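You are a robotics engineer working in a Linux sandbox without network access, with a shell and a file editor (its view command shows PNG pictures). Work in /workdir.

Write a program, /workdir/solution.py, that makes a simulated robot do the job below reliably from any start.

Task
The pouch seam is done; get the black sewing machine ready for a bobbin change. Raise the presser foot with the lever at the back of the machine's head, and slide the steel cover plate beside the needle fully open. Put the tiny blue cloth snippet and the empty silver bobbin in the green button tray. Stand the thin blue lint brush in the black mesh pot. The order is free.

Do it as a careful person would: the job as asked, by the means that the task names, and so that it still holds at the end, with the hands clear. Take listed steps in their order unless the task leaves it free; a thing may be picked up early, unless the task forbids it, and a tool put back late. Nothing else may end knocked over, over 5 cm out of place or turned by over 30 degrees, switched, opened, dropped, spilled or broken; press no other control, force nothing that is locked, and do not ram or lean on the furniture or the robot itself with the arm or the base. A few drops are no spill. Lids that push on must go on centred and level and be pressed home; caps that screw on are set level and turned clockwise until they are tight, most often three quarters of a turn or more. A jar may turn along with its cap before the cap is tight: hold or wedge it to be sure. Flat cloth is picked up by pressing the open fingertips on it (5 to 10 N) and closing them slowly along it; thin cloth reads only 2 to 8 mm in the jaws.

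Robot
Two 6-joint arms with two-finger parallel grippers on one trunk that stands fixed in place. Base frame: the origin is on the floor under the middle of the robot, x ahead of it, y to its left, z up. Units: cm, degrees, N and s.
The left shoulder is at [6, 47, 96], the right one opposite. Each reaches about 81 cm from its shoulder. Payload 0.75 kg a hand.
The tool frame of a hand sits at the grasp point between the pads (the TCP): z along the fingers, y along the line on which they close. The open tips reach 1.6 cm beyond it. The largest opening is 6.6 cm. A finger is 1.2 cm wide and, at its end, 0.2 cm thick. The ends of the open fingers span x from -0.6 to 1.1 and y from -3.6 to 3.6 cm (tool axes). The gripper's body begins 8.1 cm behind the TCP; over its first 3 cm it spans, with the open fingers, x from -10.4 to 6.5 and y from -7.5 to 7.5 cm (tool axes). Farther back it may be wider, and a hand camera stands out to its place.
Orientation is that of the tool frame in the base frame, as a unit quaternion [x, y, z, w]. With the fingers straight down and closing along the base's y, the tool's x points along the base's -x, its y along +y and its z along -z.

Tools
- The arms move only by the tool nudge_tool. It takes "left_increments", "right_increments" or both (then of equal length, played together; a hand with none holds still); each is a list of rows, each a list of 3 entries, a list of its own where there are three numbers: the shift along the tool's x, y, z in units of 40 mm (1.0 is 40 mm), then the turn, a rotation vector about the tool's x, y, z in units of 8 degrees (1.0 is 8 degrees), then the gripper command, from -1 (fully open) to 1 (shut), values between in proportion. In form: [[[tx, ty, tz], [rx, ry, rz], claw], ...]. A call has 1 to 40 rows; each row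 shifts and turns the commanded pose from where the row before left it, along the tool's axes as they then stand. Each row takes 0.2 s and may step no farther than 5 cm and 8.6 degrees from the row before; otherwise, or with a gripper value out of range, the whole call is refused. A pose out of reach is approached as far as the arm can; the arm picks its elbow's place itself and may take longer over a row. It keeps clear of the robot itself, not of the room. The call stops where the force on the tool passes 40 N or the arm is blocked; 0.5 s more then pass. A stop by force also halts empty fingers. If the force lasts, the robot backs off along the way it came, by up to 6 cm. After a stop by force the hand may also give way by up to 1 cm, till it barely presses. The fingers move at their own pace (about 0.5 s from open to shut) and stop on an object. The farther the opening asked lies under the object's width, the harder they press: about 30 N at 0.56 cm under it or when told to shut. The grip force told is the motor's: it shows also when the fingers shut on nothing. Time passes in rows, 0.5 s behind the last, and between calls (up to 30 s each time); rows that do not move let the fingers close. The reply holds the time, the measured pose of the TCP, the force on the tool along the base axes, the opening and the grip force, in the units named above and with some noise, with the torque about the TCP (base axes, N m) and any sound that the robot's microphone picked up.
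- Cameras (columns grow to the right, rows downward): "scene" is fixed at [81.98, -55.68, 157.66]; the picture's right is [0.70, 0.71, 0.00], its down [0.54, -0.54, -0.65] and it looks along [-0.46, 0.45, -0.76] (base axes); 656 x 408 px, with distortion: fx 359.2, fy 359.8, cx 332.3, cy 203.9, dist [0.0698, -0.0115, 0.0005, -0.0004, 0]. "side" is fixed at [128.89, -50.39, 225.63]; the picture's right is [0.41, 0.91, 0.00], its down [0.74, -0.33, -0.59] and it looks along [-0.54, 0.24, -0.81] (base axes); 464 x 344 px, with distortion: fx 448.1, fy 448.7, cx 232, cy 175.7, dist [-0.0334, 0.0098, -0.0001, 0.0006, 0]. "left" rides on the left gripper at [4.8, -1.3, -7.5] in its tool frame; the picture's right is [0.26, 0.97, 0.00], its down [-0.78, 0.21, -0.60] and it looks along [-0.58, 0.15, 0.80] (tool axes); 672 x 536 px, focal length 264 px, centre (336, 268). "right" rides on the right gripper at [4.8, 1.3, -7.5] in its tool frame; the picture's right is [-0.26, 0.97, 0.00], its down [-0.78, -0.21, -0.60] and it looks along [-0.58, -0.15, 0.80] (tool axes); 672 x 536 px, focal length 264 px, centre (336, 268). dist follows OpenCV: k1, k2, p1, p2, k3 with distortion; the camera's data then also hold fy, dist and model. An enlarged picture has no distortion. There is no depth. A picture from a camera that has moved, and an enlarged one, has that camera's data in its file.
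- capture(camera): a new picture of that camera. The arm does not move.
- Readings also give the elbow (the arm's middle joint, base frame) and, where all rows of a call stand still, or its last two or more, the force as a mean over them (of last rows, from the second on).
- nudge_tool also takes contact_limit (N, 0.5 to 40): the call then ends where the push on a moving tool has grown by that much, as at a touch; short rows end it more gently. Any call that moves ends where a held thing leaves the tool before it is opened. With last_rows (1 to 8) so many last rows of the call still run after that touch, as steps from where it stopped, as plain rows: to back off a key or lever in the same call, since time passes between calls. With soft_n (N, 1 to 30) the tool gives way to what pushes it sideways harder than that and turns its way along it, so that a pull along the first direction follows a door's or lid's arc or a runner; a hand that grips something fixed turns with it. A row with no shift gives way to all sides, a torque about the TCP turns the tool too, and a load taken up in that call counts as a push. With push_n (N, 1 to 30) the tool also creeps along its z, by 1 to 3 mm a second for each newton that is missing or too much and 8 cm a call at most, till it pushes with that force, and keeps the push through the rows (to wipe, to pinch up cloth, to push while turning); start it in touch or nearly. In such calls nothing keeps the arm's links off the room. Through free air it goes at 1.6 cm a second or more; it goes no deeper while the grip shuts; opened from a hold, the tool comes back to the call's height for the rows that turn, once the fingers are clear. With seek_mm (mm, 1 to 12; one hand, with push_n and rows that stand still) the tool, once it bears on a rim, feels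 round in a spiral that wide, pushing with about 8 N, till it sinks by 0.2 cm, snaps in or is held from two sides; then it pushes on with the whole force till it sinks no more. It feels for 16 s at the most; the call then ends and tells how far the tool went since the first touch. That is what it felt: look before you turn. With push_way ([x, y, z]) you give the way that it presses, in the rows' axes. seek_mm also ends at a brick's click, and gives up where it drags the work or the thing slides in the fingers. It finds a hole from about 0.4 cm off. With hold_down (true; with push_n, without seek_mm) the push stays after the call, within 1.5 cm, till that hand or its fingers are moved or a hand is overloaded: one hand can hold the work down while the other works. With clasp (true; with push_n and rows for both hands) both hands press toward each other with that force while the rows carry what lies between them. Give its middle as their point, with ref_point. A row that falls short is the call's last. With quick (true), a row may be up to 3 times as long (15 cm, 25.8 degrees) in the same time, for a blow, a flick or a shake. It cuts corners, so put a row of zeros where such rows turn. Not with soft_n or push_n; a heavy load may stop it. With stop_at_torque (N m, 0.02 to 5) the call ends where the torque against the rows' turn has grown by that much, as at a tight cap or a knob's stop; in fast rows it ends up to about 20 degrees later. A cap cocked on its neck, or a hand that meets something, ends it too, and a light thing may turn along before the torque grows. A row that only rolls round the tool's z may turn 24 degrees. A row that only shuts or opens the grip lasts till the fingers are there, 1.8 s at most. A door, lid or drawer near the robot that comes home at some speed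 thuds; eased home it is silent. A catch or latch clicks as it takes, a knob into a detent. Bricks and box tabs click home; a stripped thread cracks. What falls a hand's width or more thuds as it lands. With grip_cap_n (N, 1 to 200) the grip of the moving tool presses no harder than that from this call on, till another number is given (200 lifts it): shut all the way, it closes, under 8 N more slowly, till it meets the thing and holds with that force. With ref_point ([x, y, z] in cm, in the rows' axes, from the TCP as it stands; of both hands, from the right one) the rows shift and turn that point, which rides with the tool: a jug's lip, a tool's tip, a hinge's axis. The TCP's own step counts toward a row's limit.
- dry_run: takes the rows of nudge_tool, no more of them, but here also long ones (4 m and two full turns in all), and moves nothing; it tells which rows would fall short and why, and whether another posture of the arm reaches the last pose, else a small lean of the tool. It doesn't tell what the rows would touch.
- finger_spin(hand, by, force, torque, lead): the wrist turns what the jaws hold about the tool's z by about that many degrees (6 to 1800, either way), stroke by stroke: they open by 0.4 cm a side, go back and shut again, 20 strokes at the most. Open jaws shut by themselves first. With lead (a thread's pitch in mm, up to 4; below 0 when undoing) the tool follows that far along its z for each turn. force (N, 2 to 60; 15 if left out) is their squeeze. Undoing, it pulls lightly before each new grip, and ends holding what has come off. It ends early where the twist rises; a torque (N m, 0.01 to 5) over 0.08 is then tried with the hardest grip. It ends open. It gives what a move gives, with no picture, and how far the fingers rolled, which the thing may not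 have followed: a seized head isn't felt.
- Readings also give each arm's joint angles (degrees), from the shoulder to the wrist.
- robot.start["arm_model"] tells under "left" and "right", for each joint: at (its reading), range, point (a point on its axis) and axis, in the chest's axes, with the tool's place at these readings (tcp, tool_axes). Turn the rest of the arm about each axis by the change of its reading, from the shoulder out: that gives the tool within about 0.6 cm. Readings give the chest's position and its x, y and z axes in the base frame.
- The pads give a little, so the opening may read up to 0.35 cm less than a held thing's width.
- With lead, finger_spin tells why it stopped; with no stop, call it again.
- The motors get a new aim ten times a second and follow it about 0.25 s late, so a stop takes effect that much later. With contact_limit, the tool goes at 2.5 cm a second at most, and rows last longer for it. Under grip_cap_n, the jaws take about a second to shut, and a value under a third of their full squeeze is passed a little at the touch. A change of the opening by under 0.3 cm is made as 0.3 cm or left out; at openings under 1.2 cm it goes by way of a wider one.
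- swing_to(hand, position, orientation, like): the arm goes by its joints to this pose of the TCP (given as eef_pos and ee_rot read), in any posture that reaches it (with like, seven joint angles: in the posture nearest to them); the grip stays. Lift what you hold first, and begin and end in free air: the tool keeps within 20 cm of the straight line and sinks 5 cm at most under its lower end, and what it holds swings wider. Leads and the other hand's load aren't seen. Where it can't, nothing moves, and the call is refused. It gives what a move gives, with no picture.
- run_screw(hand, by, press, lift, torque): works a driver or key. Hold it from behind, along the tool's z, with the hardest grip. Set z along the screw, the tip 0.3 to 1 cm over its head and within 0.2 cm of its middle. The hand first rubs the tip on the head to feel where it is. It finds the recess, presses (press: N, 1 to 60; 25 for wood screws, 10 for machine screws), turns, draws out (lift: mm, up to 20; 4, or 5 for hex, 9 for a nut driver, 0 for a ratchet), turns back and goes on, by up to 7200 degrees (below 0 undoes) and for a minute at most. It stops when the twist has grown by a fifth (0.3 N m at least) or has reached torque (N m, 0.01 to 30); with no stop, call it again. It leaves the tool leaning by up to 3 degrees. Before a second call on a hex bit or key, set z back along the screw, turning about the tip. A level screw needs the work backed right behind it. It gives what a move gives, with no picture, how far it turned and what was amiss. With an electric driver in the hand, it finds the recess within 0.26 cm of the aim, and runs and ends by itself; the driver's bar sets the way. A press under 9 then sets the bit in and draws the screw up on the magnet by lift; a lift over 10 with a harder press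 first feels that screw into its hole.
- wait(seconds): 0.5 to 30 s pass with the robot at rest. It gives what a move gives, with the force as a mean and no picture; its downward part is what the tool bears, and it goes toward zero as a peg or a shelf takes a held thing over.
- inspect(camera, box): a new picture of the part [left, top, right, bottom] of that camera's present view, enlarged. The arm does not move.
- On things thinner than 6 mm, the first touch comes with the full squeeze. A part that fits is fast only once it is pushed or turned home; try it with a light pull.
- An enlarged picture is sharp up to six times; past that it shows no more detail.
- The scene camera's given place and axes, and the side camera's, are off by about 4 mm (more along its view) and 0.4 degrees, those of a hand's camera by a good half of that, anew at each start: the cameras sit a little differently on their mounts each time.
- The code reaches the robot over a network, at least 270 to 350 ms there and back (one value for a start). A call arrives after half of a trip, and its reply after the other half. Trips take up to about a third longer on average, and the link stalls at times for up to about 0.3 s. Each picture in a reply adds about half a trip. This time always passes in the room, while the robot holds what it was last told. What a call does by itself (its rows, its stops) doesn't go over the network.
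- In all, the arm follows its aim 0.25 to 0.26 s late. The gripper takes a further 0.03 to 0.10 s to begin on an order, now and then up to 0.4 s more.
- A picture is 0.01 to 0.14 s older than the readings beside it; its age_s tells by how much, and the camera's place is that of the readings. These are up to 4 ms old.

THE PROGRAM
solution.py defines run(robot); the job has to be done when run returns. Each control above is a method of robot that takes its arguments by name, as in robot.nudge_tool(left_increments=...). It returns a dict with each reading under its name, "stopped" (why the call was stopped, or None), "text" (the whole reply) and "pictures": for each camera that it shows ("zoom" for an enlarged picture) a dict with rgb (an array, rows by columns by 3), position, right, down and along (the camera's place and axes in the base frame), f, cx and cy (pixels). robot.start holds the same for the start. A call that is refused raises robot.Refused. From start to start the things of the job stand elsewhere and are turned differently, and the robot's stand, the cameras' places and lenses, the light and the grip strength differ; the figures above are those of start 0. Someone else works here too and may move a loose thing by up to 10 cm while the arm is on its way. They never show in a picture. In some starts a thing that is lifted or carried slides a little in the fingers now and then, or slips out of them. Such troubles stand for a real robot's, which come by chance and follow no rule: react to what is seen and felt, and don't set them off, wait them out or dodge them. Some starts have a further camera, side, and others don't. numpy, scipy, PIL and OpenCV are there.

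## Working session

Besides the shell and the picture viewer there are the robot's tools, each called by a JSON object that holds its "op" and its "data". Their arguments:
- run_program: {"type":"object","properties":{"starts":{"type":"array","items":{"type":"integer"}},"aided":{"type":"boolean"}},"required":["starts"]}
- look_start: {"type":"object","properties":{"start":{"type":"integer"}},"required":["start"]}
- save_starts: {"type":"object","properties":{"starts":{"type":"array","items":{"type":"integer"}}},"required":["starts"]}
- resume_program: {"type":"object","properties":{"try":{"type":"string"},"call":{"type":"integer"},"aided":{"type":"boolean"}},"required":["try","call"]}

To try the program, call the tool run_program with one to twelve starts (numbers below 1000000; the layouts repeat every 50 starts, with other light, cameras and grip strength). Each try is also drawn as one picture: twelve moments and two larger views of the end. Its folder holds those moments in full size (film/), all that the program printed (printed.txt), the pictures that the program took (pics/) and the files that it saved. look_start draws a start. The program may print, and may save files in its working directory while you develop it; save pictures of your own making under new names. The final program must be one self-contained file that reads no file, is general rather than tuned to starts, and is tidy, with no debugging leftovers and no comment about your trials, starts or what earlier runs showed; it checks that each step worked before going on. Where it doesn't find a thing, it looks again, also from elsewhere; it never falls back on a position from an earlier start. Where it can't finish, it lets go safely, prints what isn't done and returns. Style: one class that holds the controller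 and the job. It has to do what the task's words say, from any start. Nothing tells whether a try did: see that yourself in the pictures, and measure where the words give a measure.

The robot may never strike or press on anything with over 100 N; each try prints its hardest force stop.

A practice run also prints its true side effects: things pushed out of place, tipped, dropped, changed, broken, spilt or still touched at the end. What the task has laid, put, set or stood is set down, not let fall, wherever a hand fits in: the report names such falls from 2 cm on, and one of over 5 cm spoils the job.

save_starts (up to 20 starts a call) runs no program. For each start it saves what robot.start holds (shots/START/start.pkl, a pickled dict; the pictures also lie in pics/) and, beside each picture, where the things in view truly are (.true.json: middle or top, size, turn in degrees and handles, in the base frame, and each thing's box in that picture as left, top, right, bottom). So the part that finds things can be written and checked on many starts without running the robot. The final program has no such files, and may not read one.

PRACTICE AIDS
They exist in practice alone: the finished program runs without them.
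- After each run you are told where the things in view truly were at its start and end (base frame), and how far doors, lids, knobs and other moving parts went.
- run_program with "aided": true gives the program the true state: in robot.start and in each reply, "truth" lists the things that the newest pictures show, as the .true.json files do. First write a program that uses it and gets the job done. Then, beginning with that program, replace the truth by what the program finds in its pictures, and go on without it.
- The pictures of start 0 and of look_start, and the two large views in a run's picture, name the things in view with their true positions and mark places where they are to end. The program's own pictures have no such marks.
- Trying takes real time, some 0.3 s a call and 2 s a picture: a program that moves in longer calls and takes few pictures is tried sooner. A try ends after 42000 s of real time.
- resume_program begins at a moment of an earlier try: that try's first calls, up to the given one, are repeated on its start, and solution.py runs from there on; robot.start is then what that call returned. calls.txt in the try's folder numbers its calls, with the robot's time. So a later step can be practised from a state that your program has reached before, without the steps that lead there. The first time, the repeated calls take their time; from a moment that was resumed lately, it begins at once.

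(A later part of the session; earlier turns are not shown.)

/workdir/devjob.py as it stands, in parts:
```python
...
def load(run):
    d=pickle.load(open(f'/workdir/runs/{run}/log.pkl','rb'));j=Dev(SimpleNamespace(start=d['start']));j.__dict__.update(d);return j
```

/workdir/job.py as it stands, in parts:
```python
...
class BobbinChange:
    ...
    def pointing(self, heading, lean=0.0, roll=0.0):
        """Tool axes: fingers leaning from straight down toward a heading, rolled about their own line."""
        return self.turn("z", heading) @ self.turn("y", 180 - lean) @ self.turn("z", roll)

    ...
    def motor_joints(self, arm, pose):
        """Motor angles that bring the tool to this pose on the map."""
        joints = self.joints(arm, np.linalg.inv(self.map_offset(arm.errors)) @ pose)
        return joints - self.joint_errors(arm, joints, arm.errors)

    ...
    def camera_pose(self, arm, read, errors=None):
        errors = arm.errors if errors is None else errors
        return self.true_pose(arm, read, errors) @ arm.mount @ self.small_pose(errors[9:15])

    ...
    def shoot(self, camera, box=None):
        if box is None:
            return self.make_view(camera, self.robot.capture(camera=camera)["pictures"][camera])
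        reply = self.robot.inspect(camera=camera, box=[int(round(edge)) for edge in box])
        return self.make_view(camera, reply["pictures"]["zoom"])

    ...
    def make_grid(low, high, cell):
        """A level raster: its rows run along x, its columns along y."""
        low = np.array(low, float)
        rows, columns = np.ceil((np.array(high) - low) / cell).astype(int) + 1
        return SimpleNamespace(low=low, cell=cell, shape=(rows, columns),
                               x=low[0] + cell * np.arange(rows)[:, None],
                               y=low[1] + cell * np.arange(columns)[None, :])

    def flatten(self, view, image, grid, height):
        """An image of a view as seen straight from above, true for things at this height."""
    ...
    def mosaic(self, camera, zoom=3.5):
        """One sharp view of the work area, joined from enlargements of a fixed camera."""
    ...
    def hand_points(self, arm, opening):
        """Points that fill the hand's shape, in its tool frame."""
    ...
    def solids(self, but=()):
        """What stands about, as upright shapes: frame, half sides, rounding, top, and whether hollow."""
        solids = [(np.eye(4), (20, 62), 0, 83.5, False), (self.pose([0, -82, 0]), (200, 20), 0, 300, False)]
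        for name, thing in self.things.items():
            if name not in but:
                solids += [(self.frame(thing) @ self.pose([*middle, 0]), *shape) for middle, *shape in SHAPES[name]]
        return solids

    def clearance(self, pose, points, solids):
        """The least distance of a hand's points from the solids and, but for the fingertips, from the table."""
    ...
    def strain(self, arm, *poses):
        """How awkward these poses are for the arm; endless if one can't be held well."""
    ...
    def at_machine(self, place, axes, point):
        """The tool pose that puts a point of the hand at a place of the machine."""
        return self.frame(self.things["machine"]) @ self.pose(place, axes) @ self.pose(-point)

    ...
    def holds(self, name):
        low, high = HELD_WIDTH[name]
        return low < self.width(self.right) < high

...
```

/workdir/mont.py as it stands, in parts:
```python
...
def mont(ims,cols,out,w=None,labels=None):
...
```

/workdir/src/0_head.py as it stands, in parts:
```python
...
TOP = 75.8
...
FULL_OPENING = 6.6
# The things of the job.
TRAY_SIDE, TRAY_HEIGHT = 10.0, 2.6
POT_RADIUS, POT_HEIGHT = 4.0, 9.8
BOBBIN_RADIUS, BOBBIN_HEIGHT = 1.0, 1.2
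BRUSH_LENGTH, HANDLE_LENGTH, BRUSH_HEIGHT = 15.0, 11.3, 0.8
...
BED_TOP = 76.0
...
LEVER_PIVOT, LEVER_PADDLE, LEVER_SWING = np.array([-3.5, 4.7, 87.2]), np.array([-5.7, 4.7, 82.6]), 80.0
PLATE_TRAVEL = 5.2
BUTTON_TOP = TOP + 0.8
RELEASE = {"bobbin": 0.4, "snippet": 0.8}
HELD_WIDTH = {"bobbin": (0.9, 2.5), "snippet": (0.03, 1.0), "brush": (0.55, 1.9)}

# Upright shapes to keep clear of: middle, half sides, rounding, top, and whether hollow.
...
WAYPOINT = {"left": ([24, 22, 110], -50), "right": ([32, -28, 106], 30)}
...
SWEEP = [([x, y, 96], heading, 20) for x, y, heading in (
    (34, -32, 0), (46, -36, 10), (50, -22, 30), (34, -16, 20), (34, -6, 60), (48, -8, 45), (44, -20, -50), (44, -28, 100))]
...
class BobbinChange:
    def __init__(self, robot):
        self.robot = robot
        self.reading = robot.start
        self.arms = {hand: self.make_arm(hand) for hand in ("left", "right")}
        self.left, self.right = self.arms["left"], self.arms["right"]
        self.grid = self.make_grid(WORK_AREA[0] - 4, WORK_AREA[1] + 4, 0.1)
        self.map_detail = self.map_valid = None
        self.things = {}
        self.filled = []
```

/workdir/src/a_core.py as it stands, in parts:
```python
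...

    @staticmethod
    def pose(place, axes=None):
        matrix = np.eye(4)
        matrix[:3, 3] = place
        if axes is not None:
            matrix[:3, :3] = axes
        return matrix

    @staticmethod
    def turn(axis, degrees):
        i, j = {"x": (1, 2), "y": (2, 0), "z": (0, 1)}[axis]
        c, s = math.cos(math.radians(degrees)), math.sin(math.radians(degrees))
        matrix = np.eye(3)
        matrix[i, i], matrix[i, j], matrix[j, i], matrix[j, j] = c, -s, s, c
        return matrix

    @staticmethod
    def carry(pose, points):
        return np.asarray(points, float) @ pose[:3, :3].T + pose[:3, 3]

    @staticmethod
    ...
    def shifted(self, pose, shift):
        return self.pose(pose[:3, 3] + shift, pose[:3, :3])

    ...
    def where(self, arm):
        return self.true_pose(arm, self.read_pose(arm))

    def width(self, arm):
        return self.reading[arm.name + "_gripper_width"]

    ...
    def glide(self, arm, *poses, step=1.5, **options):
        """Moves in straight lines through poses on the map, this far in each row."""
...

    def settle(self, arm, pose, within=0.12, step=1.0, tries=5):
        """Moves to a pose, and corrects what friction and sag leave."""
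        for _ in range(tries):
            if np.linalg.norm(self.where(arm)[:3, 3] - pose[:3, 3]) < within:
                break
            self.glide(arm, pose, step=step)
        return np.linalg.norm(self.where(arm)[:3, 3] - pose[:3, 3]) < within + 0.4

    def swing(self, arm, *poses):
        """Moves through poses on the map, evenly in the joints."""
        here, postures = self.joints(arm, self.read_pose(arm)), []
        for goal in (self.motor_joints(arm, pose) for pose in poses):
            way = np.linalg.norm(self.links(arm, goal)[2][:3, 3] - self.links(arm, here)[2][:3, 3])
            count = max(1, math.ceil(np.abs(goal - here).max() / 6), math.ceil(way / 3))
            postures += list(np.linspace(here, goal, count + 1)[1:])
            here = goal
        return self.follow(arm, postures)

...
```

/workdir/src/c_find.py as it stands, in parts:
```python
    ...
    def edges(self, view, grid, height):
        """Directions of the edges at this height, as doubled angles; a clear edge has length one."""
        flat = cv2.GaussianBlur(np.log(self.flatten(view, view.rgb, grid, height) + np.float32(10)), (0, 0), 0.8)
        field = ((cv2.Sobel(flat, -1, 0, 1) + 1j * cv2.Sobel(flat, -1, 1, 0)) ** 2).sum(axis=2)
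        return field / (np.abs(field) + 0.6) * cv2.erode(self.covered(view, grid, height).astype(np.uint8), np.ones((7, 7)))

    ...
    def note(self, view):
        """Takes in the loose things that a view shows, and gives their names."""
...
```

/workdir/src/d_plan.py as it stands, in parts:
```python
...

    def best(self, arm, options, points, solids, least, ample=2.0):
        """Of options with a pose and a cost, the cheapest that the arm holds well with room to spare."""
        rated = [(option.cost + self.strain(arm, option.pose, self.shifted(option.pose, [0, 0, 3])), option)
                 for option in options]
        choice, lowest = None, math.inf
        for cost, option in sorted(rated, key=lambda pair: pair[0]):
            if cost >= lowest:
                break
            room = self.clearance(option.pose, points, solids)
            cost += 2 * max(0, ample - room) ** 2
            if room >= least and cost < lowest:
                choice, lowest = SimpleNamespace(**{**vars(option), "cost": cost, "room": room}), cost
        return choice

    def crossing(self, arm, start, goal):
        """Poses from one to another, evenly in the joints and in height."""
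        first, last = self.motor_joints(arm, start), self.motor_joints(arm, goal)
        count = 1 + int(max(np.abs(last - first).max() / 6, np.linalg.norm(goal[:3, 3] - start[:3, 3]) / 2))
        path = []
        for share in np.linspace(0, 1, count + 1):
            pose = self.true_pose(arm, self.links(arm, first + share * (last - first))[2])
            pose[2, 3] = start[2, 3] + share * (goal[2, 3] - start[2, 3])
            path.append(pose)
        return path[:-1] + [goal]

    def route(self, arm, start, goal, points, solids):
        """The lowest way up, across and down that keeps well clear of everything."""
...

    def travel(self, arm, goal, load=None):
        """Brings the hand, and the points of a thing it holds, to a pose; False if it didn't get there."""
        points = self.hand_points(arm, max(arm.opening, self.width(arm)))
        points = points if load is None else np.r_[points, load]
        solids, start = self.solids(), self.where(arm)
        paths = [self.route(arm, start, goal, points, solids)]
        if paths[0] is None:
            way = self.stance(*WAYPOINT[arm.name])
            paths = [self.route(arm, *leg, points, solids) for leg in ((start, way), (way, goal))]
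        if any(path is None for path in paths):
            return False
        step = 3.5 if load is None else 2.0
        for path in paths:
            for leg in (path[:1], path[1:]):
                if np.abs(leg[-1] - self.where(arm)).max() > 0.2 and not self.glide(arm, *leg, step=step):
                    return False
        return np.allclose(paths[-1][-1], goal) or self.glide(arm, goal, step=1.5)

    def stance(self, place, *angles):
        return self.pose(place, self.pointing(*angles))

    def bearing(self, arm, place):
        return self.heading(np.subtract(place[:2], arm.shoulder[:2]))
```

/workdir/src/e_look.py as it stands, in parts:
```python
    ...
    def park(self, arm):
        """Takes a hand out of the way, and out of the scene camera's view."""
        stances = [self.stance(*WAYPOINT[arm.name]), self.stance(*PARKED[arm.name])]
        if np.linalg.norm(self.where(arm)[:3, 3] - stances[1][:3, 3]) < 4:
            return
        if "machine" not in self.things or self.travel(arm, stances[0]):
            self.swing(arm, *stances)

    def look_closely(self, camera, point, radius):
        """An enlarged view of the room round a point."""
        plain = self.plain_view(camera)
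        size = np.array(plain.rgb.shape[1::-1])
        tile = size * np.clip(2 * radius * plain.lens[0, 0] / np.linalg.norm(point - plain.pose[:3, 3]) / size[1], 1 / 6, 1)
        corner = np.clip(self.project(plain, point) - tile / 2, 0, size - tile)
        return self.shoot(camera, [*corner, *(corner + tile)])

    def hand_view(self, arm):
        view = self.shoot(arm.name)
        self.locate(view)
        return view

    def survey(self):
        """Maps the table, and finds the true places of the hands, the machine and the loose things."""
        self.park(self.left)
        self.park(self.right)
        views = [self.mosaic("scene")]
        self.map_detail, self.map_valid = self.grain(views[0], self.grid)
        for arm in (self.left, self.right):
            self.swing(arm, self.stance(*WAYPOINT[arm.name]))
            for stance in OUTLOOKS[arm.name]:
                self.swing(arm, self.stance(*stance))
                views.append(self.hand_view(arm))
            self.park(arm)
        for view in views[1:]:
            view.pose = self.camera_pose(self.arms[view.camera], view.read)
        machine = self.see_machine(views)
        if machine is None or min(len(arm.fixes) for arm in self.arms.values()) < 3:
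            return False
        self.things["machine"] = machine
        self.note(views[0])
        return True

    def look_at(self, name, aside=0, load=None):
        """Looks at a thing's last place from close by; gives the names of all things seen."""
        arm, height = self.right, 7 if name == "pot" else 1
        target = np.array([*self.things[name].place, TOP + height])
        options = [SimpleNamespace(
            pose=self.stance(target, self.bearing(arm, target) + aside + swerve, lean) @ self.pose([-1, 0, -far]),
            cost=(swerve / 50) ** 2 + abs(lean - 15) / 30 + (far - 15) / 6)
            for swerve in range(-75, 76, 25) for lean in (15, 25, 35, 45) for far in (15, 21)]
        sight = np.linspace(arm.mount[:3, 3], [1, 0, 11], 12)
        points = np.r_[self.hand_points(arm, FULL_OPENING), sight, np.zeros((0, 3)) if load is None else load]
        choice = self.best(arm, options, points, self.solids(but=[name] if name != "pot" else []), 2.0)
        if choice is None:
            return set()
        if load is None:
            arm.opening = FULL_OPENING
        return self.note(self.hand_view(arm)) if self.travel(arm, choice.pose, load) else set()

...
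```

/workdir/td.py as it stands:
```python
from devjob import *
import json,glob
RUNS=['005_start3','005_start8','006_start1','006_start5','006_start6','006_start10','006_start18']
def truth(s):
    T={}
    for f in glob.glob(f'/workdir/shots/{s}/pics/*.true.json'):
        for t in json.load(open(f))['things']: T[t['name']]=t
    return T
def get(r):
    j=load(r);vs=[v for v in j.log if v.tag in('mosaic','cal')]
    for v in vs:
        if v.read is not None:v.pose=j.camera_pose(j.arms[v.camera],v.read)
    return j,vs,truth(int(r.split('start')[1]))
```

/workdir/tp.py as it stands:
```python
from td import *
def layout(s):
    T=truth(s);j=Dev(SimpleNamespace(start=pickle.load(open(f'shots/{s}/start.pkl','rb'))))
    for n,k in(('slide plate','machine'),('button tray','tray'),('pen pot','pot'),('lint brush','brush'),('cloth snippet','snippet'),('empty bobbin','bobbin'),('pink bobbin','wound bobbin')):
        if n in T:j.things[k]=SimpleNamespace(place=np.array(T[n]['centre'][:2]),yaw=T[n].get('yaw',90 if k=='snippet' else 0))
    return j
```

```bash
cd /workdir; cat > t6.py <<'E'
from tp import *
j=layout(1);arm=j.left;pts=j.hand_points(arm,0);sol=j.solids()
for h,lean,roll in((20,30,0),(45,30,0),(60,30,0),(60,30,-60),(90,28,-90),(45,20,-45),(45,30,30)):
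    ax=j.pointing(h,lean,roll)
    a,b=(j.at_machine([0,y,BED_TOP],ax,TIP) for y in(-1.2,-7.5))
    print(h,lean,roll,j.strain(arm,a),j.strain(arm,b),[round(j.clearance(a,pts,[x]),1) for x in sol[:6]],j.motor_joints(arm,a))
E
python3 t6.py
```

```text
20 30 0 0.14340575356031218 0.12532892053453343 [np.float64(2.6), np.float64(2.6), np.float64(-0.2), np.float64(-0.5), np.float64(-0.6), np.float64(2.4)] [ 56.39  36.72  99.49 -43.38  45.04 108.11]
45 30 0 0.14804144226433089 0.25839002711974474 [np.float64(2.6), np.float64(2.6), np.float64(-1.7), np.float64(0.3), np.float64(1.0), np.float64(2.6)] [ 56.5   43.09  86.25 -33.76  61.85 120.72]
60 30 0 0.15572599759283642 1.0908249514869468 [np.float64(2.6), np.float64(2.6), np.float64(-1.9), np.float64(0.3), np.float64(2.6), np.float64(2.6)] [ 55.48  47.23  77.69 -28.44  71.37 128.64]
60 30 -60 inf inf [np.float64(2.3), np.float64(2.3), np.float64(1.0), np.float64(0.8), np.float64(-0.3), np.float64(2.3)] [  55.7    47.05   78.2   -28.43   71.17 -171.03]
90 28 -90 0.46438732254433995 inf [np.float64(2.8), np.float64(2.8), np.float64(1.1), np.float64(0.6), np.float64(2.8), np.float64(2.8)] [  51.69   54.01   63.25  -16.97   85.58 -123.55]
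45 20 -45 0.30707409895207793 0.29371258608628026 [np.float64(3.0), np.float64(3.0), np.float64(-2.9), np.float64(-0.4), np.float64(-0.6), np.float64(0.9)] [ 52.55  40.14  88.53 -23.99  56.5  156.83]
45 30 30 0.09599260763189096 0.22916564058002648 [np.float64(2.3), np.float64(2.3), np.float64(-0.9), np.float64(-0.2), np.float64(1.0), np.float64(2.3)] [ 56.5   43.3   85.85 -33.7   62.01  90.61]
```

```bash
cd /workdir; cat > t5.py <<'E'
from tp import *
for s in (0,1,3,12):
  for tipx,tipy in((0,-1.5),(1,-2.0)):
    j=layout(s);m=j.things['machine']
    for arm in (j.left,j.right):
        pts=j.hand_points(arm,0);sol=j.solids(but=['tray','pot'])
        opts=[]
        for h in range(-60,121,10):
          for lean in range(0,51,5):
            for roll in range(-180,180,15):
                ax=j.pointing(h,lean,roll)
                a,b=(j.at_machine([tipx,y,BED_TOP],ax,TIP) for y in(tipy,tipy-6))
                c=j.strain(arm,a,b)
                if c<9:
                    room=min(j.clearance(p,pts,sol) for p in(a,))
                    if room>0.3:opts.append((c+lean/90+2*max(0,2.5-room)**2,h,lean,roll,room))
        print(s,m.place,tipx,tipy,arm.name,[tuple(np.round(o,1).tolist()) for o in sorted(opts)[:3]])
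E
python3 t5.py
```

```text
0 [45.  10.6] 0 -1.5 left [(4.0, 30.0, 35.0, 120.0, 1.6), (4.6, 20.0, 40.0, 105.0, 1.2), (4.9, 20.0, 40.0, 120.0, 1.2)]
0 [45.  10.6] 0 -1.5 right [(2.1, 70.0, 40.0, 90.0, 2.0), (2.2, 80.0, 40.0, 90.0, 2.0), (2.2, 80.0, 40.0, -90.0, 2.0)]
0 [45.  10.6] 1 -2.0 left [(3.0, 20.0, 40.0, 105.0, 1.7), (5.2, 20.0, 35.0, 105.0, 1.2), (6.0, 20.0, 45.0, 105.0, 1.1)]
0 [45.  10.6] 1 -2.0 right [(1.9, 60.0, 35.0, 105.0, 2.1), (2.0, 70.0, 40.0, 90.0, 2.0), (2.1, 70.0, 40.0, -90.0, 2.0)]
1 [40.  15.6] 0 -1.5 left [(1.3, 40.0, 35.0, 120.0, 1.9), (1.8, 50.0, 35.0, 120.0, 1.9), (1.9, 30.0, 35.0, 120.0, 1.6)]
1 [40.  15.6] 0 -1.5 right [(2.6, 70.0, 40.0, 90.0, 2.0), (2.7, 80.0, 40.0, -90.0, 2.0), (2.7, 80.0, 40.0, 90.0, 2.0)]
1 [40.  15.6] 1 -2.0 left [(1.2, 40.0, 35.0, 105.0, 2.0), (1.6, 30.0, 35.0, 105.0, 1.8), (1.8, 20.0, 40.0, 105.0, 1.7)]
1 [40.  15.6] 1 -2.0 right [(2.5, 70.0, 40.0, 90.0, 2.0), (2.5, 70.0, 40.0, -90.0, 2.0), (2.8, 80.0, 40.0, -90.0, 2.0)]
3 [40.  20.6] 0 -1.5 left [(1.0, 70.0, 30.0, 135.0, 2.0), (1.2, 50.0, 35.0, 120.0, 1.9), (1.2, 40.0, 35.0, 120.0, 1.9)]
3 [40.  20.6] 0 -1.5 right []
3 [40.  20.6] 1 -2.0 left [(0.5, 60.0, 30.0, 120.0, 2.3), (0.8, 50.0, 35.0, 105.0, 2.1), (0.9, 70.0, 30.0, -165.0, 2.3)]
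3 [40.  20.6] 1 -2.0 right []
12 [45.  15.6] 0 -1.5 left [(2.0, 40.0, 35.0, 120.0, 1.9), (2.1, 30.0, 35.0, 120.0, 1.6), (2.6, 30.0, 40.0, 105.0, 1.5)]
12 [45.  15.6] 0 -1.5 right [(11.3, 70.0, 50.0, 90.0, 0.5)]
12 [45.  15.6] 1 -2.0 left [(1.9, 20.0, 40.0, 105.0, 1.7), (1.9, 30.0, 35.0, 105.0, 1.8), (2.2, 40.0, 35.0, 105.0, 2.0)]
12 [45.  15.6] 1 -2.0 right []
```

```bash
cd /workdir; python3 - <<'E'
p='src/0_head.py';s=open(p).read()
s=s.replace('''PLATE_TRAVEL = 5.2
BUTTON_TOP = TOP + 0.8
RELEASE = {"bobbin": 0.4, "snippet": 0.8}
HELD_WIDTH = {"bobbin": (0.9, 2.5), "snippet": (0.03, 1.0), "brush": (0.55, 1.9)}
''','''PLATE_HOLE, PLATE_TRAVEL = -0.1 - 2.2j, 5.2
LEAF_MIDDLE, LEAF_HALF = np.array([3.0, -31.0]), np.array([17.8, 22.3])

# For each thing to carry: the jaws' opening to take it, and the widths that they read on it.
OPENING = {"bobbin": 3.4, "snippet": 2.2, "brush": 3.0}
HELD_WIDTH = {"bobbin": (0.9, 2.5), "snippet": (0.05, 1.0), "brush": (0.45, 1.9)}
''')
s=s.replace('''TRAY_SIDE, TRAY_HEIGHT = 10.0, 2.6
POT_RADIUS, POT_HEIGHT = 4.0, 9.8
''','''TRAY_SIDE, TRAY_HEIGHT, BUTTON_TOP = 10.0, 2.6, TOP + 0.8
POT_RADIUS, POT_HEIGHT, POT_FLOOR = 4.0, 9.8, TOP + 0.5
''')
s=s.replace('''        self.filled = []
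''','''        self.held = None
        self.filled = []
''')
open(p,'w').write(s)

p='src/d_plan.py';s=open(p).read()
old=s[s.index('    def best('):s.index('    def crossing(')]
s=s.replace(old,'''    @staticmethod
    def option(cost, pose, *further, **details):
        """A way to do something: its cost, its tool pose, and the further poses that it takes."""
        return SimpleNamespace(cost=cost, pose=pose, poses=[pose, *further], **details)

    def best(self, arm, options, points, solids, least, ample=2.0):
        """The cheapest option that the arm holds well with room to spare; None if there is none."""
        for option in options:
            option.cost += self.strain(arm, *option.poses, self.shifted(option.pose, [0, 0, 3]))
        choice, lowest = None, math.inf
        for option in sorted(options, key=lambda option: option.cost):
            if option.cost >= lowest:
                break
            option.room = min(self.clearance(pose, points, solids) for pose in option.poses)
            option.cost += 2 * max(0, ample - option.room) ** 2
            if option.room >= least and option.cost < lowest:
                choice, lowest = option, option.cost
        return choice

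''')
old=s[s.index('    def travel('):s.index('    def stance(')]
s=s.replace(old,'''    def outline(self, arm, opening):
        """Points of a hand and of what it holds."""
        points = self.hand_points(arm, opening)
        return points if self.held is None or arm is self.left else np.r_[points, self.held.points]

    def travel(self, arm, goal):
        """Brings the hand to a pose by a way that keeps clear of everything; False if it didn't get there."""
        points, start = self.outline(arm, max(arm.opening, self.width(arm))), self.where(arm)
        solids = self.solids() + [(np.eye(4), (200, 200), 0, TOP, False)]
        paths = [self.route(arm, start, goal, points, solids)]
        if paths[0] is None:
            way = self.stance(*WAYPOINT[arm.name])
            paths = [self.route(arm, *leg, points, solids) for leg in ((start, way), (way, goal))]
        if any(path is None for path in paths):
            return False
        for path in paths:
            if not (self.settle(arm, path[0], within=0.5, step=2.0, tries=3)
                    and self.glide(arm, *path[1:], step=3.5 if self.held is None else 2.0)):
                return False
        return self.settle(arm, goal, within=0.5, step=1.5, tries=3)

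''')
open(p,'w').write(s)

p='src/a_core.py';s=open(p).read()
old=s[s.index('    def settle('):s.index('    def swing(')]
s=s.replace(old,'''    def settle(self, arm, pose, within=0.12, step=1.0, tries=5):
        """Moves to a pose, and corrects what friction and sag leave; False if it was stopped or stays far off."""
        for _ in range(tries):
            if self.distance(arm, pose) < within:
                break
            if not self.glide(arm, pose, step=step):
                return False
        return self.distance(arm, pose) < within + 0.6

    def distance(self, arm, pose):
        return np.linalg.norm(self.where(arm)[:3, 3] - pose[:3, 3])

''')
open(p,'w').write(s)

p='src/e_look.py';s=open(p).read()
s=s.replace('''        if np.linalg.norm(self.where(arm)[:3, 3] - stances[1][:3, 3]) < 4:
            return
        if "machine" not in self.things or self.travel(arm, stances[0]):
            self.swing(arm, *stances)
''','''        if self.distance(arm, stances[1]) < 4:
            return
        if "machine" not in self.things or self.travel(arm, stances[0]):
            self.swing(arm, *stances)

    def take_turn(self, arm):
        """Leaves the room over the table to one arm."""
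        self.park(self.left if arm is self.right else self.right)
''')
old=s[s.index('    def look_at('):]
s=s.replace(old,'''    def outlook(self, arm, target, heading):
        """The best pose from which a hand sees a point from close by, looking about this way."""
        options = [self.option((swerve / 50) ** 2 + abs(lean - 15) / 30 + (far - 15) / 6,
                               self.stance(target, heading + swerve, lean) @ self.pose([-1, 0, -far]), arm=arm)
                   for swerve in range(-75, 76, 25) for lean in (15, 25, 35, 45) for far in (15, 21)]
        sight = np.linspace(arm.mount[:3, 3], [1, 0, 9], 12)
        return self.best(arm, options, np.r_[self.outline(arm, FULL_OPENING), sight], self.solids(), 2.0)

    def view_from(self, arm, pose):
        """A hand's view from a pose; None if it can't get there."""
        self.take_turn(arm)
        if self.held is None:
            arm.opening = FULL_OPENING
        return self.hand_view(arm) if self.travel(arm, pose) else None

    def look_at(self, name, aside=0):
        """A close view of a thing's last place; None if there is none to be had."""
        target = np.array([*self.things[name].place, TOP + (7 if name == "pot" else 1)])
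        choice = self.outlook(self.right, target, self.bearing(self.right, target) + aside)
        return choice and self.view_from(self.right, choice.pose)

    def overview(self):
        """The scene camera's view of the table, with both hands out of its way."""
        self.park(self.left)
        self.park(self.right)
        return self.mosaic("scene")

    def search(self, name):
        """Looks over the whole table until a thing turns up."""
        return name in self.note(self.overview()) or any(
            name in self.note(self.view_from(self.right, self.stance(*stance))) for stance in SWEEP)

    def find(self, name):
        """A thing as it lies now, seen from close by; None if it is nowhere to be seen."""
        searches = 0
        for aside in (0, 50, -50, 0, 50):
            known = self.things.get(name)
            if known is not None and name in self.note(self.look_at(name, aside)):
                if np.linalg.norm(self.things[name].place - known.place) < 4:
                    return self.things[name]
            elif known is None or aside <= 0:
                searches += 1
                if searches > 2 or not self.search(name):
                    break
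        return None

    def has_moved(self, name):
        """Whether a thing has left its place, as far as the cameras show from where they are; None if they don't."""
        place = self.things[name].place
        seen = self.note(self.look_closely("scene", np.array([*place, TOP + 3]), 18)) | self.note(self.shoot("right"))
        if name not in self.things:
            return True
        return bool(np.linalg.norm(self.things[name].place - place) > 1.2) if name in seen else None
''')
s=s.replace('''        self.park(self.left)
        self.park(self.right)
        views = [self.mosaic("scene")]
''','''        views = [self.overview()]
''')
open(p,'w').write(s)
E
grep -n "def note" -A28 src/c_find.py | head -5; cat > t7.py <<'E'
from td import *
from mont import mont
j=load('007_start1')
vs=[v for v in j.log if v.camera=='left']
print(len(vs))
m=SimpleNamespace(place=np.array([40,16.8]),yaw=0)
ims=[]
for k in (-8,-1):
    v=vs[k];v.pose=j.camera_pose(j.left,v.read)
    g=j.make_grid(m.place-12,m.place+12,0.05)
    ims.append(j.flatten(v,v.rgb,g,BED_TOP)[...,::-1].copy())
    f=j.edges(v,g,BED_TOP);ims.append(np.repeat((np.abs(f)*255).astype(np.uint8)[...,None],3,2))
mont(ims,4,'v/a.png',400)
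E
sh build.sh; python3 t7.py
```

```text
175:    def note(self, view):
176-        """Takes in the loose things that a view shows, and gives their names."""
177-        front = self.things["machine"].place[1] + 9
178-        grid, seen = self.make_grid(WORK_AREA[0], [WORK_AREA[1, 0], front], 0.1), set()
179-
21
```

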